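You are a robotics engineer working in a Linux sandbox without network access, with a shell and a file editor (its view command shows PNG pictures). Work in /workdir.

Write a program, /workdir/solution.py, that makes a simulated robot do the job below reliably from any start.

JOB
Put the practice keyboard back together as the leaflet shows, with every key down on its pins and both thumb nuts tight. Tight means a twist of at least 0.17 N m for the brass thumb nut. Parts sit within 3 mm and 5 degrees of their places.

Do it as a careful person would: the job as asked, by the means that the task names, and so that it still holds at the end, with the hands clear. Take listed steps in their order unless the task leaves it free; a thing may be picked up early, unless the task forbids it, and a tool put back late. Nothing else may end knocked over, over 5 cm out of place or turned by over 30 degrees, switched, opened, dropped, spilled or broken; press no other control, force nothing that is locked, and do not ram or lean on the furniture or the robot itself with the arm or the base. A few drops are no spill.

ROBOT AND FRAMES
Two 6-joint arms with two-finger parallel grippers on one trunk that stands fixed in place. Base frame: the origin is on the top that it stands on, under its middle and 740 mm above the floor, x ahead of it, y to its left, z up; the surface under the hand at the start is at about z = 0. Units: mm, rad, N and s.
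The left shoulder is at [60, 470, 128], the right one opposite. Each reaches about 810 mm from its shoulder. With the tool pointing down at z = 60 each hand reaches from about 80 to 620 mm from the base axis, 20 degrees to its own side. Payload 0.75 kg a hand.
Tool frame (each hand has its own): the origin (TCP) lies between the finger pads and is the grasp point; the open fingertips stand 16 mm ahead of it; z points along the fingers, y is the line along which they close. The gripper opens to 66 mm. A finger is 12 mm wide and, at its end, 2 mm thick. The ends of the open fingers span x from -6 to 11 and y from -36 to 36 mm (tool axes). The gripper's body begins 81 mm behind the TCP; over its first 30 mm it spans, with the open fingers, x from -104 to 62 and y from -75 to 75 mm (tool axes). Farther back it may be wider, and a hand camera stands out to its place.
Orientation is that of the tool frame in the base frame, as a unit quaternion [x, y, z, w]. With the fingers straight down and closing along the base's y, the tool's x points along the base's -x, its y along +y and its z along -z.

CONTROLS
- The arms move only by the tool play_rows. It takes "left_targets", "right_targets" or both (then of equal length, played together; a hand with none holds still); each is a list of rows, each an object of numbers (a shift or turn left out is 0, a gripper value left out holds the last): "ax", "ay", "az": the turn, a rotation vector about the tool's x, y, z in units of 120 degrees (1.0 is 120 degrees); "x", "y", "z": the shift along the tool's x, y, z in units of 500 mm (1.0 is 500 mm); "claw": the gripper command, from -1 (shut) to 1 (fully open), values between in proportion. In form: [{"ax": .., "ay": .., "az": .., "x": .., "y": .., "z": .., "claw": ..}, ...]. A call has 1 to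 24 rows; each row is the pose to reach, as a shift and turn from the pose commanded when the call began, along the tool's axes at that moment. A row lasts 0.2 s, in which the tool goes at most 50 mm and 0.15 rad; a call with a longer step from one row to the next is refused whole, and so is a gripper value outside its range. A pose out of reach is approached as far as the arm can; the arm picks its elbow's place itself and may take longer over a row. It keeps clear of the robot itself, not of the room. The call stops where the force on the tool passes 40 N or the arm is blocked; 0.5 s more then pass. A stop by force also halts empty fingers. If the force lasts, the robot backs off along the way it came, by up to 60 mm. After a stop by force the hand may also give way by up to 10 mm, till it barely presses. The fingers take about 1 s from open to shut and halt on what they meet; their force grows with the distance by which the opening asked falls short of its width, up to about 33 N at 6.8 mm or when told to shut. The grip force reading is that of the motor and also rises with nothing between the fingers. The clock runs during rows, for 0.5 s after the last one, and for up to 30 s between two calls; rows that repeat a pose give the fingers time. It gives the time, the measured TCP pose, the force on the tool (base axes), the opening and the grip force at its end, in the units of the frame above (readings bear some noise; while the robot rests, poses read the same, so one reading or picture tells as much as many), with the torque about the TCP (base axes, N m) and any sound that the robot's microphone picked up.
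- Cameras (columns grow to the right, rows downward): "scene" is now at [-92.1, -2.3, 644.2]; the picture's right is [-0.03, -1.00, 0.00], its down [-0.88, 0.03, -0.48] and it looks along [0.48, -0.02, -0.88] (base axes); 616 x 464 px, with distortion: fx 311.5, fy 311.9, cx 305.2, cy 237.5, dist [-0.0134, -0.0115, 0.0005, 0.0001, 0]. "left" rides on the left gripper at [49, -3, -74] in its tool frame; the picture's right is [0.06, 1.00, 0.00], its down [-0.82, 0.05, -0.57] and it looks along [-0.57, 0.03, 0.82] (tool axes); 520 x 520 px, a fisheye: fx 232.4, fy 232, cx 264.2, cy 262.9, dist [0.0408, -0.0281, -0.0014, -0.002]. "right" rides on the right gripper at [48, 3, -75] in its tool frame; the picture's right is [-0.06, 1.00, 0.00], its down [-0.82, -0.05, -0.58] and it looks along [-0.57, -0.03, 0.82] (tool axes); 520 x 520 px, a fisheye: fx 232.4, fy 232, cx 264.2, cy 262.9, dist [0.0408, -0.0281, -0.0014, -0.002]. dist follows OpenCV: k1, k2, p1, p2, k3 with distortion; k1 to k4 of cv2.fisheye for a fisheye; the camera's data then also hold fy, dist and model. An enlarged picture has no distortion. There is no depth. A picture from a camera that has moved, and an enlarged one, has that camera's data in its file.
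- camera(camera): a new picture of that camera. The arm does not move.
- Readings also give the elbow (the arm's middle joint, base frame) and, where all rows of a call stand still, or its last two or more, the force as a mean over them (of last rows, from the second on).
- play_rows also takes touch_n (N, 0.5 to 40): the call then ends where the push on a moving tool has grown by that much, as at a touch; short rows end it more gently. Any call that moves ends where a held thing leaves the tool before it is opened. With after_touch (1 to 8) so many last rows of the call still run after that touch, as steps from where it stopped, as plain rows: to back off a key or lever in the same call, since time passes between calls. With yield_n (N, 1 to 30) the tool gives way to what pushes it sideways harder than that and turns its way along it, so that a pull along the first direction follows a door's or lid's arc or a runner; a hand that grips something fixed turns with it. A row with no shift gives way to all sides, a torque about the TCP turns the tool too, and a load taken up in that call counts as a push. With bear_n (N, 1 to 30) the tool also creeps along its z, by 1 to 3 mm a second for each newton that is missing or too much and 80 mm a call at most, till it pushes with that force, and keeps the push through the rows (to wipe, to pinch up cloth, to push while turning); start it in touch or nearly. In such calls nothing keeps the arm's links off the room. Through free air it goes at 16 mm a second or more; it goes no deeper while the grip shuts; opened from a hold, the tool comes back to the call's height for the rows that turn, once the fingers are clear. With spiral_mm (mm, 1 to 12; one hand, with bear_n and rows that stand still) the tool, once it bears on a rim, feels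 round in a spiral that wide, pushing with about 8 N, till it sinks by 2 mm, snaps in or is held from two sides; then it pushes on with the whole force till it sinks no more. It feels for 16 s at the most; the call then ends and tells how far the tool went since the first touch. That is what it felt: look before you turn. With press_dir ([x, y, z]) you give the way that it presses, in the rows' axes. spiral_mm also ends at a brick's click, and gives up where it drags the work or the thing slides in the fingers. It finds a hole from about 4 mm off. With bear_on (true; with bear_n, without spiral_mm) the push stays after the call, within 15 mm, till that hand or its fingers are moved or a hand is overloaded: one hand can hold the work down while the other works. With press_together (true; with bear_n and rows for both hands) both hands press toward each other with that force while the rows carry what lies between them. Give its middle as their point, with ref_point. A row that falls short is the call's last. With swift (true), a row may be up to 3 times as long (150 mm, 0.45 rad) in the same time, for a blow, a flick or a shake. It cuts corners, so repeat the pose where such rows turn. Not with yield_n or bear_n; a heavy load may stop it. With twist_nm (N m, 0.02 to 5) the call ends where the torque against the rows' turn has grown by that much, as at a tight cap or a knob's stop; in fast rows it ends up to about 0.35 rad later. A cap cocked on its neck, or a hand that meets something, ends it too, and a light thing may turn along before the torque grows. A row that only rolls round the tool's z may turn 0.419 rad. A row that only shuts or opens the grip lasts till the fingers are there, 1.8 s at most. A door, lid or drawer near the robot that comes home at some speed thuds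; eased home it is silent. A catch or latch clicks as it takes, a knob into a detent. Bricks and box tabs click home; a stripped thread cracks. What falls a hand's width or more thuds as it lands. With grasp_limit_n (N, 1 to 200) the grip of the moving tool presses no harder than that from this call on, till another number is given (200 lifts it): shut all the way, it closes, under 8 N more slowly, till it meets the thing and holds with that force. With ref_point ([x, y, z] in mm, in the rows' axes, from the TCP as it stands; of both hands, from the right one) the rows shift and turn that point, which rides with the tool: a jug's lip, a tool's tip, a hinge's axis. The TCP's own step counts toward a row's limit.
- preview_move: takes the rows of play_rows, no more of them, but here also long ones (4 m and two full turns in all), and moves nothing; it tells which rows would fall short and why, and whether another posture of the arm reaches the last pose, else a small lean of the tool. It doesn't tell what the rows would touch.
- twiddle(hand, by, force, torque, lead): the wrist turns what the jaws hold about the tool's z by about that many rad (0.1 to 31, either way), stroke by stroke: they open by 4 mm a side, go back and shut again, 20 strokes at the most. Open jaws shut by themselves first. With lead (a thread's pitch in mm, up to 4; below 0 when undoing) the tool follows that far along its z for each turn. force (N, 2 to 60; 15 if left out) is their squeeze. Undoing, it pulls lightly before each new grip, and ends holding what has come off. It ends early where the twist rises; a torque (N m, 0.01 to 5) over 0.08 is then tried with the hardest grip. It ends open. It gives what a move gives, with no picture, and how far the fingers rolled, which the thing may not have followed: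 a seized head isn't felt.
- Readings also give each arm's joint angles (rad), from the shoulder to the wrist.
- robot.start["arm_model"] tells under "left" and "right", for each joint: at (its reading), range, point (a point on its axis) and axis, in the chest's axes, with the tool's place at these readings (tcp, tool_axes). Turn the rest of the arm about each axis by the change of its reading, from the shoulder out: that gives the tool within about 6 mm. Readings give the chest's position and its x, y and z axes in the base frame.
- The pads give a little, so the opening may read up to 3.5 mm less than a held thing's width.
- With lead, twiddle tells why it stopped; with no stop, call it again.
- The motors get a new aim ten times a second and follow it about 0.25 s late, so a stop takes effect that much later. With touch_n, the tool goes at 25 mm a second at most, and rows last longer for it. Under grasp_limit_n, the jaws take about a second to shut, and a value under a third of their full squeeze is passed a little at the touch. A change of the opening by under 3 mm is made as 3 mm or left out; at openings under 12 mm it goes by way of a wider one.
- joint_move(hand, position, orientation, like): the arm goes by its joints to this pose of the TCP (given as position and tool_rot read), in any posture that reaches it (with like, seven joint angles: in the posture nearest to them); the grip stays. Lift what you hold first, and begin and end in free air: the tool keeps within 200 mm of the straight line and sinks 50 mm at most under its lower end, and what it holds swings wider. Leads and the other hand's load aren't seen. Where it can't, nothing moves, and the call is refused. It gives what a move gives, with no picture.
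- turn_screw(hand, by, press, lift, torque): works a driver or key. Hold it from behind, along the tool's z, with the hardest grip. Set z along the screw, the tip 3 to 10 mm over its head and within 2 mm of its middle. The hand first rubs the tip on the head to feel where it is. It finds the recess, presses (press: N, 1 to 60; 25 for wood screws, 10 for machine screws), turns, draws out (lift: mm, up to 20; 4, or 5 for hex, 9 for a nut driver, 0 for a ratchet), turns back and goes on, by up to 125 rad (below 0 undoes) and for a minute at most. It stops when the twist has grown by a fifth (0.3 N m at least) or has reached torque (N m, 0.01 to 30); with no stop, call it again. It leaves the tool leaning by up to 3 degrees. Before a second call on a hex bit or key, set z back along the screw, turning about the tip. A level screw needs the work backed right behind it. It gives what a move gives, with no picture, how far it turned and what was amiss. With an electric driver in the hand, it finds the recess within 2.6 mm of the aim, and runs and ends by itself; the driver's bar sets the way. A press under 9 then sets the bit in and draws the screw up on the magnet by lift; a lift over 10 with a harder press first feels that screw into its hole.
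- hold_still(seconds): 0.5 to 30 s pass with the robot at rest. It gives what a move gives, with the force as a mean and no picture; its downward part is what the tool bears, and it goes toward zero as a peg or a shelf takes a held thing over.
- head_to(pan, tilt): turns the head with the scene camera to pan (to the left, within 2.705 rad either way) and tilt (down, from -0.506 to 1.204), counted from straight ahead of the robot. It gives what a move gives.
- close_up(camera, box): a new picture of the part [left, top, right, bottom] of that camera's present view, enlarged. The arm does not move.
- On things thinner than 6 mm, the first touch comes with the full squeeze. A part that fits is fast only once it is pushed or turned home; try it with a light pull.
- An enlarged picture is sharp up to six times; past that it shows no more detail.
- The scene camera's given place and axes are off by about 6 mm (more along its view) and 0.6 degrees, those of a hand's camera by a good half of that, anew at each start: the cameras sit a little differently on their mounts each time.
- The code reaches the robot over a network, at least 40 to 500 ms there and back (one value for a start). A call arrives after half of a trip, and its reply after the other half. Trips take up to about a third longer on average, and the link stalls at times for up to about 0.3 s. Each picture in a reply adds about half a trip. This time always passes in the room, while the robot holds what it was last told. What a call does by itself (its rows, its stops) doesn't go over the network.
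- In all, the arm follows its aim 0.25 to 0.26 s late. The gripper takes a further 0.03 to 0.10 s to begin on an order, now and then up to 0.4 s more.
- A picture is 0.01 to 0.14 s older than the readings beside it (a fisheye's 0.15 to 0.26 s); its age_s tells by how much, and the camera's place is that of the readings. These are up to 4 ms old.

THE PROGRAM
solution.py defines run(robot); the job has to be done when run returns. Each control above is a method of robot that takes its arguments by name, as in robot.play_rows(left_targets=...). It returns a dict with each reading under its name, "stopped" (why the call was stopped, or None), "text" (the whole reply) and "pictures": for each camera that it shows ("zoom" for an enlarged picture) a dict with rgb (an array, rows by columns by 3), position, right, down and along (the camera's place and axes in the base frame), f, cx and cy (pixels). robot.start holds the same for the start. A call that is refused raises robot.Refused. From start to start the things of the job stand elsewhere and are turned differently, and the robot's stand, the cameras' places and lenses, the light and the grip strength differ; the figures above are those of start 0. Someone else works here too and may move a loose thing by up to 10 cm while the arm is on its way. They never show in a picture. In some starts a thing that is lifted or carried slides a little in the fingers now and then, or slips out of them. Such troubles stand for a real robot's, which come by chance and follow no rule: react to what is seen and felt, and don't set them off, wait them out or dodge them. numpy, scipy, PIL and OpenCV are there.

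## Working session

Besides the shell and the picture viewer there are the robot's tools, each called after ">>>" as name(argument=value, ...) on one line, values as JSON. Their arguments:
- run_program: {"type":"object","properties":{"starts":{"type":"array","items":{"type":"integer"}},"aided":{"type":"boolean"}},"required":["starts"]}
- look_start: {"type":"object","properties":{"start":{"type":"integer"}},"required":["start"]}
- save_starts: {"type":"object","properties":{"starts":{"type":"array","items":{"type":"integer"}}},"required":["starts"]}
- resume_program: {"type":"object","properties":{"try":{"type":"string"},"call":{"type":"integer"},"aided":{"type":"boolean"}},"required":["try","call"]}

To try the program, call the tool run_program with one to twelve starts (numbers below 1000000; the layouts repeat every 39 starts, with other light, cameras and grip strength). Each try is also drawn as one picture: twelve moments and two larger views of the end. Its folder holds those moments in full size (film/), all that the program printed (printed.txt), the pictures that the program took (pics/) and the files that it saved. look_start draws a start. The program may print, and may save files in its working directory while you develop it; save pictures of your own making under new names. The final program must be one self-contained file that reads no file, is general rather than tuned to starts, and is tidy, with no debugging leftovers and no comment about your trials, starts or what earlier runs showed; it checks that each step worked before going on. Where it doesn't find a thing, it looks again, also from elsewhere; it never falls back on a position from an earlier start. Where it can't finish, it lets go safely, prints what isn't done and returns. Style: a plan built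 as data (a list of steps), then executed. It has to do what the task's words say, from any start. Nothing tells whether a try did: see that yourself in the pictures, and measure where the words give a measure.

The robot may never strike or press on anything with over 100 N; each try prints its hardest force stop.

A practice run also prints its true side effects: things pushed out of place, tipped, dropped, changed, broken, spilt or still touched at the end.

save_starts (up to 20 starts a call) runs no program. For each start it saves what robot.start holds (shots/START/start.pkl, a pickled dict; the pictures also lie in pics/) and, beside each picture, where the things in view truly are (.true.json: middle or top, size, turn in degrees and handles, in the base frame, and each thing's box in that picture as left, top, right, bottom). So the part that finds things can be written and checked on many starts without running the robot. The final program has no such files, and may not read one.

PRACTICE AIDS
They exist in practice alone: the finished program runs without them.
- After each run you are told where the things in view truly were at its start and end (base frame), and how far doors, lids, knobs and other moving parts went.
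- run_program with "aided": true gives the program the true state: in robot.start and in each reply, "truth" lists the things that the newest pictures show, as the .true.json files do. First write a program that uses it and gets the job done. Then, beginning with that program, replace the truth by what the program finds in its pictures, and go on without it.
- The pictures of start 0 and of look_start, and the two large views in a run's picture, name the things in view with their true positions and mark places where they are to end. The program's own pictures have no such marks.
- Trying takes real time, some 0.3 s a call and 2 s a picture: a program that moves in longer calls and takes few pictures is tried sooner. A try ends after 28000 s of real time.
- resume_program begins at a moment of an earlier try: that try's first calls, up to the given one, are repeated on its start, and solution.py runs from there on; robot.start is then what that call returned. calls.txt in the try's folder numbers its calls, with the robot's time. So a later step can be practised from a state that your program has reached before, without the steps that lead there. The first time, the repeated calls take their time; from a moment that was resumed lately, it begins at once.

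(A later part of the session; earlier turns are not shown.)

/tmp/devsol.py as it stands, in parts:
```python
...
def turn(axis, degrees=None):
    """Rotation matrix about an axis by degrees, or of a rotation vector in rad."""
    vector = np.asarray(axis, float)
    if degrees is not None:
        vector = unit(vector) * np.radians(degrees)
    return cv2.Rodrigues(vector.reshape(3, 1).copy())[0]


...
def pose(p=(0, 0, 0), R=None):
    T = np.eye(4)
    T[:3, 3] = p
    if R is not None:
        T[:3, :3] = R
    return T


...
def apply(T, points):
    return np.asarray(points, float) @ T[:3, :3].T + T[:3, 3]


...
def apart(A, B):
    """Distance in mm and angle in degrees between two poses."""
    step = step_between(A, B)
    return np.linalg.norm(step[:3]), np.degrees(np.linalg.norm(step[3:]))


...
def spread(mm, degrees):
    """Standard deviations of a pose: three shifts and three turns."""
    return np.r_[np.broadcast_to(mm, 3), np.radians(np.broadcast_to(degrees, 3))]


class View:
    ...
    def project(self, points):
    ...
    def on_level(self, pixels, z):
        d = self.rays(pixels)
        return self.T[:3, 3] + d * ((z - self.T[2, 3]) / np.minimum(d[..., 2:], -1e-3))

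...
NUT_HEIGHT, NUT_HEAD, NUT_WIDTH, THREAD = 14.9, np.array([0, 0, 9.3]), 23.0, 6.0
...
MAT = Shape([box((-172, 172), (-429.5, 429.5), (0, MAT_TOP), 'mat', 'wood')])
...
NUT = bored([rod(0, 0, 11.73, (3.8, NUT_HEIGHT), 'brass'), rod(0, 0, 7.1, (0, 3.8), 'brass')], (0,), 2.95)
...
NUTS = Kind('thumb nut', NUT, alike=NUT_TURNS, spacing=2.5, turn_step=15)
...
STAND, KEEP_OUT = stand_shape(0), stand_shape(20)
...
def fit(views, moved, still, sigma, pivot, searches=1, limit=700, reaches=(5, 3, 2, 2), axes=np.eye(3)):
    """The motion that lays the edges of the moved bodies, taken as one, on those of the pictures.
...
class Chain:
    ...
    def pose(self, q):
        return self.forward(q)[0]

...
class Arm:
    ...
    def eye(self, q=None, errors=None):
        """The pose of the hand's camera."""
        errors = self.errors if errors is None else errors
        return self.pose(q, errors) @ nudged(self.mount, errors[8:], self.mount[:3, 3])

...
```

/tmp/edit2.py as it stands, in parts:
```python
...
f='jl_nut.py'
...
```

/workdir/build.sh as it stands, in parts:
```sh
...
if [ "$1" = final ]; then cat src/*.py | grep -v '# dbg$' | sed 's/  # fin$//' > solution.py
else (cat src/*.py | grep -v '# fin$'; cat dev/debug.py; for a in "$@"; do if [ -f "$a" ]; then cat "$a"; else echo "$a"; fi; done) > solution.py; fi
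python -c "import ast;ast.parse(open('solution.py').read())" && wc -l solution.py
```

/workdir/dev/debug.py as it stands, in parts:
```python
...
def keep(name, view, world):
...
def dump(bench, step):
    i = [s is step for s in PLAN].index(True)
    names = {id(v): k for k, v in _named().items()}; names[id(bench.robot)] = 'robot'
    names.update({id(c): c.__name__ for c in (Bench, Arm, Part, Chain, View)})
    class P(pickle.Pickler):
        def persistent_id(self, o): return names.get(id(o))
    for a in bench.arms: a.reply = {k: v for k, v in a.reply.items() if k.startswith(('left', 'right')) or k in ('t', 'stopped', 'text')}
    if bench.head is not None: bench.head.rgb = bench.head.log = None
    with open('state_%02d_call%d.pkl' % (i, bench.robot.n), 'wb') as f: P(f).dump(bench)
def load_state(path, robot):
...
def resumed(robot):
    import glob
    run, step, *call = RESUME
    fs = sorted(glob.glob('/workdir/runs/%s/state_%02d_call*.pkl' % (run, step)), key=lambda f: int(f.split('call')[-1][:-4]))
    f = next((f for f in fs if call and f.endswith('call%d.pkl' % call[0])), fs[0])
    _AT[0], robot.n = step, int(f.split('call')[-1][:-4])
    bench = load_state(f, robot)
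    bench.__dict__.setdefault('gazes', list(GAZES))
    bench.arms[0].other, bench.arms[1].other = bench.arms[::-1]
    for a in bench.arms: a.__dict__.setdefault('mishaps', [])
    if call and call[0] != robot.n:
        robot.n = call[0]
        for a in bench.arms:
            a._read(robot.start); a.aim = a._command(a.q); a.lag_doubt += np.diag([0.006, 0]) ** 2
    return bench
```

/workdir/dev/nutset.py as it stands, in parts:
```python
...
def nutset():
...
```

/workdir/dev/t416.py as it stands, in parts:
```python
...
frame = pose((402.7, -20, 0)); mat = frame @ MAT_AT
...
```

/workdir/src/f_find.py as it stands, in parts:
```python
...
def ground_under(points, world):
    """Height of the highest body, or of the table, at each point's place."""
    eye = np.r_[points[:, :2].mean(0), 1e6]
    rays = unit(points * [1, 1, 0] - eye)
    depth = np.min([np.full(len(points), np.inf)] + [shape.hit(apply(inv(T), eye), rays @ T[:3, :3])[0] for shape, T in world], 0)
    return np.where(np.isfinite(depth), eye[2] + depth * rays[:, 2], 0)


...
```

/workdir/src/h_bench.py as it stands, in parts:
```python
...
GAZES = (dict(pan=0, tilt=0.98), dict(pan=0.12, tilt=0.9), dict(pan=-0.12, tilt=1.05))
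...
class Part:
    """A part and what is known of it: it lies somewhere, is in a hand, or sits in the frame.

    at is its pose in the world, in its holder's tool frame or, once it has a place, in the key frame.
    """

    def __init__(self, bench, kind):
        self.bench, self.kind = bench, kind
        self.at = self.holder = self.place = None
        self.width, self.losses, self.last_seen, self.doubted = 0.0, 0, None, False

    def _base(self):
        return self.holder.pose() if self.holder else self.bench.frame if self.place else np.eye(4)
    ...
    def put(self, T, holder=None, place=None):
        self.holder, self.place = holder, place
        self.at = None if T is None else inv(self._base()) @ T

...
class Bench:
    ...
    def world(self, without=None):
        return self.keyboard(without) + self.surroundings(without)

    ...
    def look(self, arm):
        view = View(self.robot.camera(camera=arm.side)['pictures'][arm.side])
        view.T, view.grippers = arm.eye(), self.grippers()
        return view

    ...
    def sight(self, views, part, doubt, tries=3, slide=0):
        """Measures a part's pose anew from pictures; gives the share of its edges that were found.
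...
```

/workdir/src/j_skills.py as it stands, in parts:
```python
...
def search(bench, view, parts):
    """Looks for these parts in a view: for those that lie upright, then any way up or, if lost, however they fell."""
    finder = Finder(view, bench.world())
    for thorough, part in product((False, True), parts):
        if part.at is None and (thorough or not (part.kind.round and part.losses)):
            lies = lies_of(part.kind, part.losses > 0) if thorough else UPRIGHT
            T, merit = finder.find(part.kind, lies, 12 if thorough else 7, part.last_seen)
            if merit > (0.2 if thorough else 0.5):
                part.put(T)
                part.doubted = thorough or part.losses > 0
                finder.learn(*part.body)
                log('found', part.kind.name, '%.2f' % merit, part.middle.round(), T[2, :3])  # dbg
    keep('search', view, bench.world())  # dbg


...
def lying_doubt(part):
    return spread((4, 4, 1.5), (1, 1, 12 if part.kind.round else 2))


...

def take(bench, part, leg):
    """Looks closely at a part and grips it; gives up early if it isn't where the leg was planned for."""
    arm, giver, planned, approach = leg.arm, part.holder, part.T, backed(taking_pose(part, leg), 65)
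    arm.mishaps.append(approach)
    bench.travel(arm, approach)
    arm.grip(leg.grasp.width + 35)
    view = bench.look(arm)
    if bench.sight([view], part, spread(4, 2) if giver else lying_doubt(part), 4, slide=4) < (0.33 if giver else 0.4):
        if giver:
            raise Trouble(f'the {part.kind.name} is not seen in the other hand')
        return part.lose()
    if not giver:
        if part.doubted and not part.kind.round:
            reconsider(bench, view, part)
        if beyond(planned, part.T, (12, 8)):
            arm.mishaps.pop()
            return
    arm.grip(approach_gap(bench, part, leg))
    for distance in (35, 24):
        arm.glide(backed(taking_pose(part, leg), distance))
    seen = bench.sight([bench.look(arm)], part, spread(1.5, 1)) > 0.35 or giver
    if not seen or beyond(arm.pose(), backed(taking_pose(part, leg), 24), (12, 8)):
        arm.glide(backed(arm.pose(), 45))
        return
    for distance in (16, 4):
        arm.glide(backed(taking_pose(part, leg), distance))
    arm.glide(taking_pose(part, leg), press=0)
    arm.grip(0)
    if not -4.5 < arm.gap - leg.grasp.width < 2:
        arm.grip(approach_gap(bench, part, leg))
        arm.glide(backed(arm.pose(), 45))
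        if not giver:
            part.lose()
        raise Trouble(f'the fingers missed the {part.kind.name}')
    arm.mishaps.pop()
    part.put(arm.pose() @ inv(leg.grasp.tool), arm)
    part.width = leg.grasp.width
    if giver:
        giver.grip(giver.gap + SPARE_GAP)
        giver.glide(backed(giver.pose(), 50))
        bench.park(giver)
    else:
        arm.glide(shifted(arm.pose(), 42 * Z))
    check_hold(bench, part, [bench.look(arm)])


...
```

```bash
cd /workdir; ls /tmp/sub.py && cat /tmp/sub.py; cat >> src/f_find.py <<'EOF'
# The rims of a nut's head and collar about its middle, and the turns in which it may lie.
NUT_RIMS = [np.array([radius * turn(Z, a)[0] + z * Z for a in range(0, 360, 15) for z in ends]) - NUT.middle
            for radius, ends in ((11.6, (3.8, NUT_HEIGHT)), (7.1, (0, 3.8)))]
NUT_RESTS = np.array([np.eye(3), turn(Y, 180), *(turn(Z, a) @ turn(Y, tilt) for tilt in (90, 39) for a in range(0, 360, 5))])


def outline_fits(view, middle):
    """For each way in which a nut may lie: how well its outline fits the yellow near a spot, and at which pixel."""
    scale, centre = 2.5 * np.linalg.norm(middle - view.T[:3, 3]) / view.f[0], view.project(middle)
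    yellow = cv2.warpAffine(view.log[..., 1] - view.log[..., 2], np.c_[scale * np.eye(2), 80 - scale * centre], (160, 160))
    yellow -= np.median(yellow)
    yellow = np.clip(yellow, 0, 0.8 * np.percentile(yellow, 95))
    scores, pixels = [], []
    for R in NUT_RESTS:
        outline = np.zeros((90, 90), np.float32)
        for rim in NUT_RIMS:
            corners = 45 + scale * (view.project(middle + rim @ R.T) - centre)
            cv2.fillConvexPoly(outline, cv2.convexHull(np.rint(corners).astype(np.int32)), 1)
        match = cv2.matchTemplate(yellow, cv2.GaussianBlur(outline, (0, 0), scale), cv2.TM_CCOEFF_NORMED)
        _, score, _, at = cv2.minMaxLoc(match)
        scores.append(score)
        pixels.append(centre + (np.array(at) - 35) / scale)
    return np.array(scores), pixels


def lying_nut(views, T, world):
    """The pose of a nut that lies near T, or None if the last view doesn't show its outline clearly.

    The outlines in all views tell its axis, and the edges within them which end has the collar.
    """
    middle = apply(T, NUT.middle)
    fits = [(view, *outline_fits(view, middle)) for view in views]
    clear = [(view, scores, pixels) for view, scores, pixels in fits if scores.max() > 0.92]
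    log('  outlines', np.array([f[1].max() for f in fits]))  # dbg
    if not clear or clear[-1][0] is not views[-1]:
        return None
    floor = ground_under(middle[None], world)[0]
    if floor > middle[2]:
        floor = apply(T, NUTS.skin)[:, 2].min()
    outlines, options = np.mean([scores for _, scores, _ in clear], 0), []
    for _ in range(4):
        best, edges = np.argmax(outlines), []
        R = NUT_RESTS[best]
        for view, _, pixels in clear:
            spot = view.on_level(pixels[best], floor - ((NUTS.skin - NUT.middle) @ R[2]).min())
            seen = pose(spot - R @ NUT.middle, R)
            edges.append(fit([view], [(NUT, seen)], world, spread(0.4, 1), spot, searches=0, reaches=(2, 2)).score)
        options.append((outlines[best] + 0.1 * np.mean(edges), seen))
        outlines[NUT_RESTS[:, :, 2] @ R[:, 2] > 0.86] = 0
    log('  lies', *('%.3f %s' % (m, P[:3, 2]) for m, P in options))  # dbg
    seen = max(options, key=first)[1]
    return min((seen @ pose(R=turn(Z, a)) for a in range(0, 360, 3)), key=lambda same: apart(same, T)[1])


EOF
python - <<'EOF'
def sub(f, old, new):
    s = open(f).read(); assert s.count(old) == 1, (s.count(old), old); open(f, 'w').write(s.replace(old, new))
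sub('src/h_bench.py', """    at is its pose in the world, in its holder's tool frame or, once it has a place, in the key frame.
""", """    at is its pose in the world, in its holder's tool frame or, once it has a place, in the key frame.  views holds
    the pictures of a nut whose way of lying is in doubt.
""")
sub('src/h_bench.py', "self.width, self.losses, self.last_seen, self.doubted = 0.0, 0, None, False", "self.width, self.losses, self.last_seen, self.doubted, self.views = 0.0, 0, None, False, []")
sub('src/j_skills.py', """                part.doubted = thorough or part.losses > 0
""", """                part.doubted = thorough or part.losses > 0
                part.views = [view] if part.doubted and part.kind.round else []
""")
sub('src/j_skills.py', """def take(bench, part, leg):
""", """def sight_closely(bench, view, part, doubt, **options):
    \"\"\"Measures the pose of a part that is to be gripped, and tells how well it was made out.\"\"\"
    if part.views:
        part.views.append(view)
        keep('outline', view, [part.body] + bench.world(part))  # dbg
        if (T := lying_nut(part.views, part.T, bench.world(part))) is not None:
            part.put(T)
            return 1.0
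    return bench.sight([view], part, doubt, **options)


def take(bench, part, leg):
""")
sub('src/j_skills.py', "    if bench.sight([view], part, spread(4, 2) if giver else lying_doubt(part), 4, slide=4) < (0.33 if giver else 0.4):",
    "    doubt = spread(4, 2) if giver else lying_doubt(part)\n    if sight_closely(bench, view, part, doubt, tries=4, slide=4) < (0.33 if giver else 0.4):")
sub('src/j_skills.py', "    seen = bench.sight([bench.look(arm)], part, spread(1.5, 1)) > 0.35 or giver", "    seen = sight_closely(bench, bench.look(arm), part, spread(1.5, 1)) > 0.35 or giver")
sub('src/j_skills.py', "    part.width = leg.grasp.width\n", "    part.width, part.views = leg.grasp.width, []\n")
sub('dev/debug.py', "    with open('state_%02d_call%d.pkl' % (i, bench.robot.n), 'wb') as f: P(f).dump(bench)", "    held = [p.views for p in bench.parts]\n    for p in bench.parts: p.views = []\n    with open('state_%02d_call%d.pkl' % (i, bench.robot.n), 'wb') as f: P(f).dump(bench)\n    for p, v in zip(bench.parts, held): p.views = v")
sub('dev/debug.py', "    bench.__dict__.setdefault('gazes', list(GAZES))\n", "    bench.__dict__.setdefault('gazes', list(GAZES))\n    for p in bench.parts: p.__dict__.setdefault('views', [])\n")
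EOF
tail -c 300 src_v8/f_find.py | cat -A | tail -5; grep -n "return best$" -A4 src/f_find.py | tail -8; grep -n "def on_level" -A6 src/*.py; grep -n "^def apart" -A5 src/*.py
cat > dev/outl3.py <<'EOF'
exec(open('/workdir/dev/nutset.py').read().split("if __name__ == '__main__':\n    ims = []\n    for name")[0])
msgs = []
def log(*a): msgs.append(' '.join(map(str, a)))
rng = np.random.default_rng(1)
for name, vs, T in nutset():
    m = apply(T, NUT.middle)
    W = [(MAT, pose((m[0], m[1], 0)))] if name[:3] == '036' else [(STAND, np.eye(4))]
    row = []
    for n in (2, 3):
        R = NUT_RESTS[rng.integers(len(NUT_RESTS))]; start = pose(m + rng.normal(0, 3, 3) * [1, 1, 0.3] - R @ NUT.middle, R); t0 = time.time()
        P = lying_nut(vs[:n], start, W)
        sc = sorted((float(x) for x in re.findall(r'(\d\.\d\d\d) \[', msgs[-1])), reverse=True)
        row.append('None ' + msgs[-1] if P is None else 'axis err %3.0f pos %s margin %.3f' % (np.degrees(np.arccos(np.clip(P[:3, 2] @ T[:3, 2], -1, 1))), np.round(apply(P, NUT.middle) - m, 1), sc[0] - sc[1]))
    print('%-8s' % name, *row, msgs[-2], '%.1fs' % (time.time() - t0), sep=' | ')
EOF
python dev/outl3.py
```

```text
/tmp/sub.py
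def sub(path, old, new):
    path='/workdir/src/'+path if '/' not in path else path
    s=open(path).read()
    assert s.count(old)==1, (s.count(old), path, old)
    open(path,'w').write(s.replace(old,new))
def between(path, a, b, new):
    path='/workdir/src/'+path
    s=open(path).read();i=s.index(a);j=s.index(b,i) if b else len(s)
    open(path,'w').write(s[:i]+new+s[j:])
                if best[1] > SURE and not kind.round:$
                    return best$
        return best$
$
$
228:                    return best
229:        return best
230-
231-
232-# The rims of a nut's head and collar about its middle, and the turns in which it may lie.
233-NUT_RIMS = [np.array([radius * turn(Z, a)[0] + z * Z for a in range(0, 360, 15) for z in ends]) - NUT.middle
src/a_geom.py:155:    def on_level(self, pixels, z):
src/a_geom.py-156-        d = self.rays(pixels)
src/a_geom.py-157-        return self.T[:3, 3] + d * ((z - self.T[2, 3]) / np.minimum(d[..., 2:], -1e-3))
src/a_geom.py-158-
src/a_geom.py-159-    def shows(self, pixels, margin=2):
src/a_geom.py-160-        inside = np.all((pixels > margin) & (pixels < self.size - 1 - margin), -1)
src/a_geom.py-161-        if self.model == 'fisheye':
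src/a_geom.py:78:def apart(A, B):
src/a_geom.py-79-    """Distance in mm and angle in degrees between two poses."""
src/a_geom.py-80-    step = step_between(A, B)
src/a_geom.py-81-    return np.linalg.norm(step[:3]), np.degrees(np.linalg.norm(step[3:]))
src/a_geom.py-82-
src/a_geom.py-83-
036:4    | axis err   2 pos [-0.4  0.7  0.5] margin 0.028 | axis err   2 pos [-0.7  0.6  0.5] margin 0.044 |   outlines [0.99 0.97 0.96] | 0.5s
036:8    | axis err   0 pos [ 0.3 -0.4  0.9] margin 0.006 | axis err   0 pos [ 0.2 -0.4  0.9] margin 0.005 |   outlines [0.99 0.99 0.98] | 0.6s
036:13   | axis err   2 pos [1.6 1.2 1.1] margin 0.003 | axis err   2 pos [1.9 1.  1.1] margin 0.017 |   outlines [0.99 0.99 0.99] | 0.5s
036:17   | axis err   1 pos [0.1 0.7 0.7] margin 0.030 | axis err   1 pos [-0.1  1.   0.7] margin 0.039 |   outlines [0.99 0.97 0.95] | 0.6s
036:21   | axis err   0 pos [0.3 0.5 0.6] margin 0.011 | axis err   0 pos [0.1 0.2 0.6] margin 0.015 |   outlines [0.99 0.99 0.98] | 0.5s
036:26   | axis err   0 pos [-0.5  0.  -0. ] margin 0.017 | axis err   0 pos [-0.1 -0.2 -0. ] margin 0.014 |   outlines [0.99 0.99 0.98] | 0.6s
036:31   | axis err   2 pos [1.5 0.3 0.8] margin 0.009 | axis err   2 pos [2.6 0.4 0.8] margin 0.009 |   outlines [0.99 0.99 0.99] | 0.6s
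036:35   | axis err   0 pos [-0.1  0.3  0.4] margin 0.007 | axis err   0 pos [0.1 0.5 0.4] margin 0.017 |   outlines [0.99 0.99 0.98] | 0.6s
036:40   | axis err   1 pos [0.6 0.1 0.6] margin 0.046 | axis err   1 pos [0.6 0.4 0.6] margin 0.050 |   outlines [0.99 0.98 0.97] | 0.6s
036:44   | axis err   0 pos [-0.4 -0.7 -0.3] margin 0.020 | axis err   0 pos [-0.3 -0.7 -0.3] margin 0.024 |   outlines [0.99 0.99 0.99] | 0.6s
036:49   | axis err   1 pos [2.3 0.  1.1] margin 0.009 | axis err   4 pos [1.9 0.1 1.1] margin 0.009 |   outlines [0.99 0.99 0.99] | 0.5s
036:53   | axis err   0 pos [0.5 0.2 0.4] margin 0.009 | axis err   0 pos [0.1 0.5 0.4] margin 0.011 |   outlines [0.99 0.99 0.99] | 0.6s
036:58   | axis err   0 pos [-0.8 -0.4 -0.7] margin 0.013 | axis err   0 pos [-0.5 -0.5 -0.7] margin 0.011 |   outlines [0.99 1.   0.97] | 0.5s
036:63   | axis err   0 pos [0.1 0.2 0.5] margin 0.018 | axis err   0 pos [ 0.3 -0.2  0.5] margin 0.028 |   outlines [0.99 0.99 0.98] | 0.5s
036:67   | axis err   1 pos [ 0.6 -0.   0.5] margin 0.041 | axis err   1 pos [0.5 0.1 0.5] margin 0.050 |   outlines [0.98 0.97 0.94] | 0.6s
036:71   | axis err   0 pos [0.2 0.1 0.9] margin 0.008 | axis err   0 pos [0.2 0.2 0.9] margin 0.019 |   outlines [0.99 0.99 0.99] | 0.5s
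036:82   | axis err   8 pos [0.6 0.3 0.4] margin 0.051 | axis err   3 pos [ 0.5 -0.3  0.4] margin 0.059 |   outlines [0.98 0.97 0.98] | 0.5s
036:86   | axis err   3 pos [-0.2 -0.6  0.9] margin 0.043 | axis err   2 pos [-0.1 -0.4  0.9] margin 0.056 |   outlines [0.98 0.99 0.98] | 0.5s
036:90   | axis err   0 pos [0.5 0.4 0.4] margin 0.006 | axis err   0 pos [0.5 0.3 0.4] margin 0.013 |   outlines [0.99 0.99 0.99] | 0.6s
416:920  | axis err   5 pos [-2.3 -3.6  0. ] margin 0.030 | axis err   5 pos [-2.  -0.4  0. ] margin 0.027 |   outlines [0.96 0.98 0.98] | 0.5s
416:932  | axis err   5 pos [-1.9 -0.4  0. ] margin 0.011 | axis err   5 pos [-2.3 -4.1  0. ] margin 0.023 |   outlines [0.96 0.98 0.97] | 0.6s
416:883  | axis err   0 pos [ 0.3 -0.8  0. ] margin 0.051 | axis err   0 pos [-1.8  1.3  0. ] margin 0.042 |   outlines [0.98 0.97 0.97] | 0.5s
416:895  | axis err   0 pos [-1.2  1.5  0. ] margin 0.020 | axis err   0 pos [-1.5  1.4  0. ] margin 0.021 |   outlines [0.97 0.96 0.94] | 0.6s
```

```bash
cd /workdir; ls; cmp solution.py solution_final_041.py && echo same; wc -l src/*.py; cat build.sh
```

```text
build.sh
dev
lg
listodd.py
mont.py
nutlog
pics
runs
seatstat
shots
show.py
sl
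solution.py
solution_final_037.py
solution_final_041.py
src
src_v1
src_v2
src_v3
src_v4
src_v5
src_v6
src_v7
src_v8
start0
tr
same
   170 src/a_geom.py
   181 src/b_shape.py
   129 src/c_parts.py
    58 src/cg_grip.py
   189 src/d_fit.py
    85 src/e_kin.py
   285 src/f_find.py
   198 src/g_arm.py
   239 src/h_bench.py
   214 src/i_route.py
   346 src/j_skills.py
   203 src/jk_seat.py
   147 src/jl_nut.py
    54 src/k_plan.py
  2498 total
#!/bin/bash
# build.sh final | build.sh [extra dev file | python statement]
cd /workdir
if [ "$1" = final ]; then cat src/*.py | grep -v '# dbg$' | sed 's/  # fin$//' > solution.py
else (cat src/*.py | grep -v '# fin$'; cat dev/debug.py; for a in "$@"; do if [ -f "$a" ]; then cat "$a"; else echo "$a"; fi; done) > solution.py; fi
python -c "import ast;ast.parse(open('solution.py').read())" && wc -l solution.py
```

```bash
cd /workdir; diff -r src src_v8
```

```text
diff -r src/d_fit.py src_v8/d_fit.py
160,161c160
<             told, offered = (J.T @ (J * (share * sharp / noise ** 2 / 6)[:, None]) + np.diag(spread(2, 4) ** -2)
<                              for share in (found, 1))
---
>             told, offered = (J.T @ (J * (share * sharp / noise ** 2 / 6)[:, None]) + np.diag(spread(2, 4) ** -2) for share in (found, 1))
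diff -r src/f_find.py src_v8/f_find.py
95,96c95
<         depth, body, _, colour = map(np.concatenate, zip(*(trace(self.world + self.view.grippers, self.eye, part)
<                                                            for part in rays)))
---
>         depth, body, _, colour = map(np.concatenate, zip(*(trace(self.world + self.view.grippers, self.eye, part) for part in rays)))
151,152c150
<         odd = np.max([likeness(self.tones, tone, 1.9)
<                       for light in (1, SIDE_SHADE) for tone in paint_tones(kind.paints, light)], 0)
---
>         odd = np.max([likeness(self.tones, tone, 1.9) for light in (1, SIDE_SHADE) for tone in paint_tones(kind.paints, light)], 0)
164,165c162
<                 _, news, shown = self._evidence(spots[spot[part], None] + offsets[which[part]],
<                                                 facing[which[part]], paints[chosen])
---
>                 _, news, shown = self._evidence(spots[spot[part], None] + offsets[which[part]], facing[which[part]], paints[chosen])
205,206c202
<         cells = np.rint(self.view.project(apply(T, kind.skin)) / self.cell).astype(np.int32)
<         cv2.fillConvexPoly(outline, cv2.convexHull(cells), 1)
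---
>         cv2.fillConvexPoly(outline, cv2.convexHull(np.rint(self.view.project(apply(T, kind.skin)) / self.cell).astype(np.int32)), 1)
230,283d225
< 
< 
< # The rims of a nut's head and collar about its middle, and the turns in which it may lie.
< NUT_RIMS = [np.array([radius * turn(Z, a)[0] + z * Z for a in range(0, 360, 15) for z in ends]) - NUT.middle
<             for radius, ends in ((11.6, (3.8, NUT_HEIGHT)), (7.1, (0, 3.8)))]
< NUT_RESTS = np.array([np.eye(3), turn(Y, 180), *(turn(Z, a) @ turn(Y, tilt) for tilt in (90, 39) for a in range(0, 360, 5))])
< 
< 
< def outline_fits(view, middle):
<     """For each way in which a nut may lie: how well its outline fits the yellow near a spot, and at which pixel."""
<     scale, centre = 2.5 * np.linalg.norm(middle - view.T[:3, 3]) / view.f[0], view.project(middle)
<     yellow = cv2.warpAffine(view.log[..., 1] - view.log[..., 2], np.c_[scale * np.eye(2), 80 - scale * centre], (160, 160))
<     yellow -= np.median(yellow)
<     yellow = np.clip(yellow, 0, 0.8 * np.percentile(yellow, 95))
<     scores, pixels = [], []
<     for R in NUT_RESTS:
<         outline = np.zeros((90, 90), np.float32)
<         for rim in NUT_RIMS:
<             corners = 45 + scale * (view.project(middle + rim @ R.T) - centre)
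<             cv2.fillConvexPoly(outline, cv2.convexHull(np.rint(corners).astype(np.int32)), 1)
<         match = cv2.matchTemplate(yellow, cv2.GaussianBlur(outline, (0, 0), scale), cv2.TM_CCOEFF_NORMED)
<         _, score, _, at = cv2.minMaxLoc(match)
<         scores.append(score)
<         pixels.append(centre + (np.array(at) - 35) / scale)
<     return np.array(scores), pixels
< 
< 
< def lying_nut(views, T, world):
<     """The pose of a nut that lies near T, or None if the last view doesn't show its outline clearly.
< 
<     The outlines in all views tell its axis, and the edges within them which end has the collar.
<     """
<     middle = apply(T, NUT.middle)
<     fits = [(view, *outline_fits(view, middle)) for view in views]
<     clear = [(view, scores, pixels) for view, scores, pixels in fits if scores.max() > 0.92]
<     log('  outlines', np.array([f[1].max() for f in fits]))  # dbg
<     if not clear or clear[-1][0] is not views[-1]:
<         return None
<     floor = ground_under(middle[None], world)[0]
<     if floor > middle[2]:
<         floor = apply(T, NUTS.skin)[:, 2].min()
<     outlines, options = np.mean([scores for _, scores, _ in clear], 0), []
<     for _ in range(4):
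<         best, edges = np.argmax(outlines), []
<         R = NUT_RESTS[best]
<         for view, _, pixels in clear:
<             spot = view.on_level(pixels[best], floor - ((NUTS.skin - NUT.middle) @ R[2]).min())
<             seen = pose(spot - R @ NUT.middle, R)
<             edges.append(fit([view], [(NUT, seen)], world, spread(0.4, 1), spot, searches=0, reaches=(2, 2)).score)
<         options.append((outlines[best] + 0.1 * np.mean(edges), seen))
<         outlines[NUT_RESTS[:, :, 2] @ R[:, 2] > 0.86] = 0
<     log('  lies', *('%.3f %s' % (m, P[:3, 2]) for m, P in options))  # dbg
<     seen = max(options, key=first)[1]
<     return min((seen @ pose(R=turn(Z, a)) for a in range(0, 360, 3)), key=lambda same: apart(same, T)[1])
diff -r src/g_arm.py src_v8/g_arm.py
40,41c40
<         shoulder, elbow = (np.hypot(*(points[3] - point)[:2]) for point in points[1:3])
<         return np.array([0, shoulder / 24000, elbow / 30000, 0, 0, 0])
---
>         return np.array([0, np.hypot(*(points[3] - points[1])[:2]) / 24000, np.hypot(*(points[3] - points[2])[:2]) / 30000, 0, 0, 0])
diff -r src/h_bench.py src_v8/h_bench.py
11,12c11
<     at is its pose in the world, in its holder's tool frame or, once it has a place, in the key frame.  views holds
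<     the pictures of a nut whose way of lying is in doubt.
---
>     at is its pose in the world, in its holder's tool frame or, once it has a place, in the key frame.
18c17
<         self.width, self.losses, self.last_seen, self.doubted, self.views = 0.0, 0, None, False, []
---
>         self.width, self.losses, self.last_seen, self.doubted = 0.0, 0, None, False
74,75c73
<         return self.fixtures + [part.body for part in self.parts
<                                 if part.at is not None and not part.place and part is not without]
---
>         return self.fixtures + [part.body for part in self.parts if part.at is not None and not part.place and part is not without]
diff -r src/i_route.py src_v8/i_route.py
146,147c146
<                 guided = drops[tag] < place.entry + (1 if part.holder is arm else -2)
<                 best = min(best, (cost + 0.3 * drops[tag] if guided else np.inf, seat), key=first)
---
>                 best = min(best, (cost + 0.3 * drops[tag] if drops[tag] < place.entry + (1 if part.holder is arm else -2) else np.inf, seat), key=first)
160,161c159
<         if min(shape.distance(apply(inv(B) @ T, skin)).min()
<                for shape, B in gripper(held.tool, held.width + SPARE_GAP)) < 14 - ease:
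---
>         if min(shape.distance(apply(inv(B) @ T, skin)).min() for shape, B in gripper(held.tool, held.width + SPARE_GAP)) < 14 - ease:
diff -r src/j_skills.py src_v8/j_skills.py
44d43
<                 part.views = [view] if part.doubted and part.kind.round else []
108,118d106
< def sight_closely(bench, view, part, doubt, **options):
<     """Measures the pose of a part that is to be gripped, and tells how well it was made out."""
<     if part.views:
<         part.views.append(view)
<         keep('outline', view, [part.body] + bench.world(part))  # dbg
<         if (T := lying_nut(part.views, part.T, bench.world(part))) is not None:
<             part.put(T)
<             return 1.0
<     return bench.sight([view], part, doubt, **options)
< 
< 
126,127c114
<     doubt = spread(4, 2) if giver else lying_doubt(part)
<     if sight_closely(bench, view, part, doubt, tries=4, slide=4) < (0.33 if giver else 0.4):
---
>     if bench.sight([view], part, spread(4, 2) if giver else lying_doubt(part), 4, slide=4) < (0.33 if giver else 0.4):
140c127
<     seen = sight_closely(bench, bench.look(arm), part, spread(1.5, 1)) > 0.35 or giver
---
>     seen = bench.sight([bench.look(arm)], part, spread(1.5, 1)) > 0.35 or giver
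156c143
<     part.width, part.views = leg.grasp.width, []
---
>     part.width = leg.grasp.width
264,265c251
<     ends = [side * next(s for s in (16, 12, 8, 4, 0) if room_beside(points + side * s * across, firm) > slack)
<             for side in (1, -1)]
---
>     ends = [side * next(s for s in (16, 12, 8, 4, 0) if room_beside(points + side * s * across, firm) > slack) for side in (1, -1)]
288,289c274
<         cost, legs, part = min(((*route(bench, part, place), part) for part in held or loose),
<                                key=first, default=(np.inf, [], None))
---
>         cost, legs, part = min(((*route(bench, part, place), part) for part in held or loose), key=first, default=(np.inf, [], None))
```

```bash
cd /workdir; cat src/j_skills.py
```

```text
# ------------------------------------------------------------------- skills

IN_HAND, BAR_IN_HAND = spread(1.5, 1.5), spread((2, 0.7, 1.5), (2.5, 2.5, 0.6))
WIDE_SLIDE = 12.0
# Views of the frame for calibrating an arm: bearing from the frame's middle, counted from the shoulder's; the tool's
# tilt and its roll joint in degrees; its distance in mm.
CALIBRATION_VIEWS = ((0, 40, 20, 230), (35, 35, -50, 190), (-35, 30, -120, 170), (0, 20, -60, 140), (-30, 45, 60, 170),
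                     (20, 30, 130, 150), (0, 60, 0, 330), (45, 50, 70, 260), (-20, 40, -140, 130), (10, 35, 150, 200))
LOOKOUTS = [np.array([x, y, 0.0]) for x in (400, 170) for y in (280, -280, 0)]


def survey(bench):
    """Finds the frame, the mat and the parts, and corrects the head camera's pose by the first two."""
    view = bench.overview()
    given = view.T
    T, merit = Finder(view, bench.fixtures).find(KEY_FRAME, UPRIGHT, 8)
    if merit < 0.15:
        raise Trouble('the frame was not found')
    frame = pose(T[:3, 3] * [1, 1, 0], turn(Z, heading(T[:3, 0])))
    view.T = frame @ inv(T) @ view.T
    mat, leaflet, pivot = frame @ MAT_AT, (LEAFLET, frame @ LEAFLET_AT), frame[:3, 3]
    result = best_fit([view], [(FRAME, frame)], [(MAT, mat), leaflet], spread(4, 0.5), pivot, 0.55, 4)
    if result.score < 0.35:
        raise Trouble('the frame was not made out clearly')
    view.T = inv(result.motion) @ view.T
    mat = best_fit([view], [(MAT, mat)], [(FRAME, frame)], spread((5, 5, 0.1), (0.02, 0.02, 1)), pivot, 0.5, 4).motion @ mat
    view.T = inv(fit([view], [(FRAME, frame), (MAT, mat)], [leaflet], spread(3, 0.3), pivot).motion) @ view.T
    bench.frame, bench.scene_error = frame, view.T @ inv(given)
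    bench.fixtures += [(MAT, mat), (TRAY, mat), leaflet]
    log('frame', frame[:3, 3], heading(frame[:3, 0]), merit, result.score)  # dbg
    search(bench, view, bench.parts)


def search(bench, view, parts):
    """Looks for these parts in a view: for those that lie upright, then any way up or, if lost, however they fell."""
    finder = Finder(view, bench.world())
    for thorough, part in product((False, True), parts):
        if part.at is None and (thorough or not (part.kind.round and part.losses)):
            lies = lies_of(part.kind, part.losses > 0) if thorough else UPRIGHT
            T, merit = finder.find(part.kind, lies, 12 if thorough else 7, part.last_seen)
            if merit > (0.2 if thorough else 0.5):
                part.put(T)
                part.doubted = thorough or part.losses > 0
                part.views = [view] if part.doubted and part.kind.round else []
                finder.learn(*part.body)
                log('found', part.kind.name, '%.2f' % merit, part.middle.round(), T[2, :3])  # dbg
    keep('search', view, bench.world())  # dbg


def look_for(bench, kind=None):
    """Searches for missing parts with the head camera and with the hands'; with these first if a long one is lost again."""
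    missing = bench.missing(kind)
    spots = [part.last_seen for part in missing if part.losses] + LOOKOUTS
    looks = [partial(bench.peer, spot) for spot in spots]
    looks.insert(len(looks) if any(part.losses > 1 and not part.kind.round for part in missing) else 0, bench.overview)
    for look in looks:
        if bench.missing(kind):
            search(bench, look(), missing)


def calibrate(bench, side):
    """Shows an arm's camera the frame from all round, and learns from that where the arm truly is."""
    arm = next(arm for arm in bench.arms if arm.side == side)
    middle = apply(bench.frame, FRAME.middle)
    for swing, tilt, roll, distance in CALIBRATION_VIEWS:
        T = arm.pointing(middle, distance, tilt, np.radians(roll), swing * arm.chain.sign)
        if strain(arm, [T]) == np.inf or clearance(apply(T, gripper_skin(OPEN + 30)) - 20 * Z, bench.world()) < 20:
            continue
        bench.travel(arm, T)
        view = bench.look(arm)
        doubt = spread(*((12, 2.5), (5, 1.2), (3, 0.7))[min(len(arm.sightings), 2)])
        known = [body for body in bench.world() if body[0].owner is not None]
        rough = best_fit([view], known, [], doubt, apply(view.T, 100 * Z), 0.35, 10)
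        view.T = inv(rough.motion) @ view.T
        frame, *rest = bench.world()
        fine = best_fit([view], [frame], rest, spread(1.5, 0.5), middle, 0.5, 2)
        view.T = inv(fine.motion) @ view.T
        log('calib', side, (swing, tilt, roll, distance), '%.2f %.2f' % (rough.score, fine.score), fine.count, step_between(arm.eye(), view.T, middle) * [1, 1, 1, 57.3, 57.3, 57.3])  # dbg
        keep('calib', view, bench.world())  # dbg
        if fine.score > 0.42:
            arm.learn(view.T, middle)
    if len(arm.sightings) < 4:
        raise Trouble(f'the {side} arm could not be calibrated')
    bench.park(arm)


def lying_doubt(part):
    return spread((4, 4, 1.5), (1, 1, 12 if part.kind.round else 2))


def approach_gap(bench, part, leg):
    """The widest opening, up to the usual one, with which the fingers pass what lies beside the part."""
    T, bodies = taking_pose(part, leg), bench.world(part)
    gaps = leg.grasp.width + np.array([SPARE_GAP, 13, 9])
    return next((gap for gap in gaps if room_beside(apply(T, gripper_skin(gap)), bodies) > 3), leg.grasp.width + 6)


def reconsider(bench, view, part):
    """Weighs in a close view whether a part doesn't lie otherwise than it seemed: on another face, or end for end."""
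    finder = Finder(view, bench.world(part))
    merit = finder.judge(part.kind, part.T, spread(1, 0.7))[1]
    T, rival = finder.find(part.kind, lies_of(part.kind, False), 5, part.middle) if merit < SURE else (None, 0.0)
    log('  reconsider', part.kind.name, '%.2f %.2f' % (merit, rival), T is not None and T[2, :3])  # dbg
    if rival > max(1.2 * merit, 0.3):
        part.put(min((T @ alike for alike in part.kind.alike), key=lambda same: apart(same, part.T)[1]))


def sight_closely(bench, view, part, doubt, **options):
    """Measures the pose of a part that is to be gripped, and tells how well it was made out."""
    if part.views:
        part.views.append(view)
        keep('outline', view, [part.body] + bench.world(part))  # dbg
        if (T := lying_nut(part.views, part.T, bench.world(part))) is not None:
            part.put(T)
            return 1.0
    return bench.sight([view], part, doubt, **options)


def take(bench, part, leg):
    """Looks closely at a part and grips it; gives up early if it isn't where the leg was planned for."""
    arm, giver, planned, approach = leg.arm, part.holder, part.T, backed(taking_pose(part, leg), 65)
    arm.mishaps.append(approach)
    bench.travel(arm, approach)
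    arm.grip(leg.grasp.width + 35)
    view = bench.look(arm)
    doubt = spread(4, 2) if giver else lying_doubt(part)
    if sight_closely(bench, view, part, doubt, tries=4, slide=4) < (0.33 if giver else 0.4):
        if giver:
            raise Trouble(f'the {part.kind.name} is not seen in the other hand')
        return part.lose()
    if not giver:
        if part.doubted and not part.kind.round:
            reconsider(bench, view, part)
        if beyond(planned, part.T, (12, 8)):
            arm.mishaps.pop()
            return
    arm.grip(approach_gap(bench, part, leg))
    for distance in (35, 24):
        arm.glide(backed(taking_pose(part, leg), distance))
    seen = sight_closely(bench, bench.look(arm), part, spread(1.5, 1)) > 0.35 or giver
    if not seen or beyond(arm.pose(), backed(taking_pose(part, leg), 24), (12, 8)):
        arm.glide(backed(arm.pose(), 45))
        return
    for distance in (16, 4):
        arm.glide(backed(taking_pose(part, leg), distance))
    arm.glide(taking_pose(part, leg), press=0)
    arm.grip(0)
    if not -4.5 < arm.gap - leg.grasp.width < 2:
        arm.grip(approach_gap(bench, part, leg))
        arm.glide(backed(arm.pose(), 45))
        if not giver:
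            part.lose()
        raise Trouble(f'the fingers missed the {part.kind.name}')
    arm.mishaps.pop()
    part.put(arm.pose() @ inv(leg.grasp.tool), arm)
    part.width, part.views = leg.grasp.width, []
    if giver:
        giver.grip(giver.gap + SPARE_GAP)
        giver.glide(backed(giver.pose(), 50))
        bench.park(giver)
    else:
        arm.glide(shifted(arm.pose(), 42 * Z))
    check_hold(bench, part, [bench.look(arm)])


def slipped(bench, part):
    """Whether a held part has left the fingers; it is then looked for in the place that it was over, or anywhere."""
    if part.holder.gap > part.width - 4.5:
        return False
    for place in PLACES:
        seat = bench.frame @ place.pose
        over = np.linalg.norm((apply(seat, place.kind.shape.middle) - part.middle)[:2]) < 6
        if over and place.kind is part.kind and not bench.seated(place):
            part.put(seat, place=place)
            return True
    part.lose()
    return True


def seen_in_hand(bench, part, views, slide=0, roll=True):
    """Measures how a part lies in the hand, where it may have slid or swung; tells whether it was made out.

    Without roll, it is taken to lie between the pads as flat as it did.
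    """
    before, bar, free = part.at, part.kind in BARS, np.r_[1, 1, 1, 1 if roll else 0.02, 1, 1]
    best = bench.sight(views, part, (BAR_IN_HAND if bar else IN_HAND) * free, slide=slide), part.at
    if best[0] > (0.5 if bar else 0.4):
        return True
    for swing, shift in product((0, 12, -12, 25, -25, 45, -45), (0,) if slide else (0, 9, -9)):
        part.at = nudged(before, np.r_[shift * X, np.radians(swing) * Y], PINCH)
        score = bench.sight(views, part, spread((4, 1.5, 4), (2, 6, 2)) * free, 2, slide and WIDE_SLIDE)
        best = max(best, (score - 0.08 - 0.002 * abs(swing) - 0.004 * abs(shift), part.at), key=first)
        if best[0] > 0.47:
            break
    part.at = best[1] if best[0] > 0.3 else before
    return best[0] > 0.3


def check_hold(bench, part, views, **options):
    if slipped(bench, part):
        raise Trouble(f'the {part.kind.name} slipped out of the hand')
    if not seen_in_hand(bench, part, views, **options):
        raise Trouble(f'the {part.kind.name} is not made out in the hand')


def set_down(bench, part, place=None):
    """Lays a held part on the freest spot of the mat and lets go of it.

    A nut is laid where it can be taken from its top next, an upright one by the arm beside its place; which way up it
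    came to rest is left for the head camera to see.
    """
    arm, kind, bodies = part.holder, part.kind, bench.world(part)
    grasp, rest = inv(part.at), rest_for(kind, inv(part.at))
    grasp = grasp @ pose(PINCH, turn(Y, -overlean(rest @ grasp[:3, :3]))) @ pose(-PINCH)
    taker = bench.arm_beside(place.pose[:3, 3]) if place and rest[2, 2] > 0.5 else arm
    skin = np.vstack([gripper_skin(part.width + SPARE_GAP), apply(part.at, kind.skin)])
    others, options = [(shape, shifted(T, 25 * Z)) for shape, T in bodies if shape is not MAT], []

    def crowding(T):
        return stooping(bench, T) - clearance(apply(T, skin) + 25 * Z, others)

    for x, y, yaw in product(range(-180, 60, 30), range(-30 if kind.round else 150, 390, 20), range(0, 360, 45)):
        R = turn(Z, yaw) @ rest
        spot = apply(bench.frame, (x, y * arm.chain.sign, MAT_TOP - (kind.skin @ R[2]).min()))
        laid = pose(spot - R @ kind.shape.middle * [1, 1, 0], R)
        tool = laid @ grasp
        if (cost := strain(arm, [tool, shifted(tool, 60 * Z)])) < np.inf:
            if kind.round:
                lean = turn(Z, heading(R[:, 2])) @ turn(Y, FULL_LEANS[1] * np.hypot(*R[:2, 2]))
                again = pose(apply(laid, NUT_HEAD), lean @ DOWN) @ pose(-PINCH)
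                cost += min(strain(taker, [again, backed(again, 65)]), 30) + crowding(again)
            options.append((cost + crowding(tool), tool, laid))
    if not options:
        raise Trouble(f"the {kind.name} can't be set down")
    _, tool, laid = min(options, key=first)
    bench.travel(arm, shifted(tool, 60 * Z))
    for height in (45, 32, 22, 14, 7, 1):
        arm.glide(shifted(tool, height * Z), press=0)
        if arm.pose()[2, 3] > tool[2, 3] + height + 8:
            break
    arm.grip(part.width + SPARE_GAP)
    part.put(laid)
    part.doubted = True
    arm.glide(shifted(arm.pose(), 45 * Z))
    if kind.round:
        part.lose()


def make_room(bench, part):
    """Slides a hemmed-in part to and fro under shut fingertips, so that it pushes the loose parts beside it away."""
    points, options = apply(part.T, part.kind.shape.skin(2)), []
    for arm, grasp in product(bench.arms, grasps_of(part.kind)):
        T = part.T @ grasp.tool
        tip = apply(T, TIP)
        if T[2, 2] < -0.8:
            T = shifted(T, (points[np.linalg.norm((points - tip)[:, :2], axis=1) < 7, 2].max(initial=0) - tip[2]) * Z)
            if room_beside(apply(T, gripper_skin(0)), bench.world(part)) > 1:
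                options.append((grasp.cost + strain(arm, [T, shifted(T, 45 * Z)]), arm, T))
    cost, arm, T = min(options, key=first, default=(np.inf, None, None))
    if cost == np.inf:
        return
    across, firm = unit(T[:3, 1] * [1, 1, 0]), bench.keyboard() + bench.fixtures
    slack = min(room_beside(points, firm), 2) - 0.5
    ends = [side * next(s for s in (16, 12, 8, 4, 0) if room_beside(points + side * s * across, firm) > slack)
            for side in (1, -1)]
    log('  make room', part.kind.name, arm.side, T[:3, 3].round(), ends)  # dbg
    bench.park(arm.other)
    bench.travel(arm, shifted(T, 45 * Z))
    before = part.middle
    bench.sight([bench.look(arm)], part, lying_doubt(part))
    T = shifted(T, part.middle - before)
    arm.grip(0)
    for height in (20, 6):
        arm.glide(shifted(T, height * Z))
    for aside in (0, *ends, np.mean(ends)):
        arm.glide(shifted(T, aside * across), press=4)
    arm.glide(shifted(arm.pose(), 45 * Z))
    arm.grip(OPEN)


def fetch(bench, place):
    """Gets a part for this place into a hand that can seat it; one that can't be brought there as it lies is laid down anew."""
    for _ in range(14):
        held = [part for part in bench.parts if part.holder]
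        if not held:
            look_for(bench, place.kind)
        loose = [part for part in bench.parts if part.kind is place.kind and part.at is not None and not part.place]
        cost, legs, part = min(((*route(bench, part, place), part) for part in held or loose),
                               key=first, default=(np.inf, [], None))
        log('route', place.name, '%.1f' % cost, [(leg.arm.side, apply(leg.grasp.tool, TIP).round(), leg.grasp.tool[:3, 2].round(1), leg.tilt) for leg in legs])  # dbg
        if cost == np.inf and not held:
            loose.sort(key=lambda part: apart(part.T, bench.frame @ place.pose)[0])
            legs, part = next((([leg], part) for part in loose if (leg := lifting(bench, part))), ([], None))
            log('route lift', [(leg.arm.side, apply(leg.grasp.tool, TIP).round(), leg.grasp.tool[:3, 2].round(1), leg.tilt) for leg in legs])  # dbg
        if held and cost == np.inf:
            set_down(bench, part, place)
        elif part is None:
            for part in loose:
                if part.doubted:
                    make_room(bench, part)
                part.lose()
            raise Trouble(f'no {place.kind.name} was found that the fingers can get at')
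        elif not held:
            bench.park(legs[0].arm.other)
            take(bench, part, legs[0])
        elif len(legs) > 1:
            bench.travel(part.holder, legs[1].meeting @ inv(part.at))
            take(bench, part, legs[1])
        else:
            return part
    raise Trouble(f'the {place.kind.name} was not got hold of')


def withdraw(bench):
    """Draws the hands back from whatever they are close to: upward with a part, else with the fingers a little open."""
    for arm in bench.arms:
        part = bench.held_by(arm)
        if part:
            arm.grip(0)
        holds = part and not slipped(bench, part)
        start, others = arm.pose(), bench.world(part) + bench.grippers(arm.other)
        if clearance(apply(start, bench.skin(arm)), others) < 20:
            if not holds and arm.squeeze > 3:
                arm.grip(arm.gap + RELEASE_GAP + 2)
            ways = [shifted(start, distance * (Z if holds else -start[:3, 2])) for distance in (45, 30, 15)]
            arm.glide(next((T for T in ways if arm.room(T) > 0.03), start))


def recover(bench, afresh):
    """Frees the hands after trouble and looks at everything again; afresh sets down what is held."""
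    withdraw(bench)
    if bench.frame is None:
        bench.gazes.append(bench.gazes.pop(0))
        return
    view = bench.overview()
    bench.find_frame(view)
    for part in bench.parts:
        if part.at is not None and not part.place and not part.holder:
            if bench.sight([view], part, spread((2, 2, 1), (1, 1, 1.5))) < 0.3:
                part.lose()
    search(bench, view, bench.missing())
    for part in bench.parts:
        if part.holder and (afresh or not seen_in_hand(bench, part, [bench.look(part.holder)])):
            set_down(bench, part)
```

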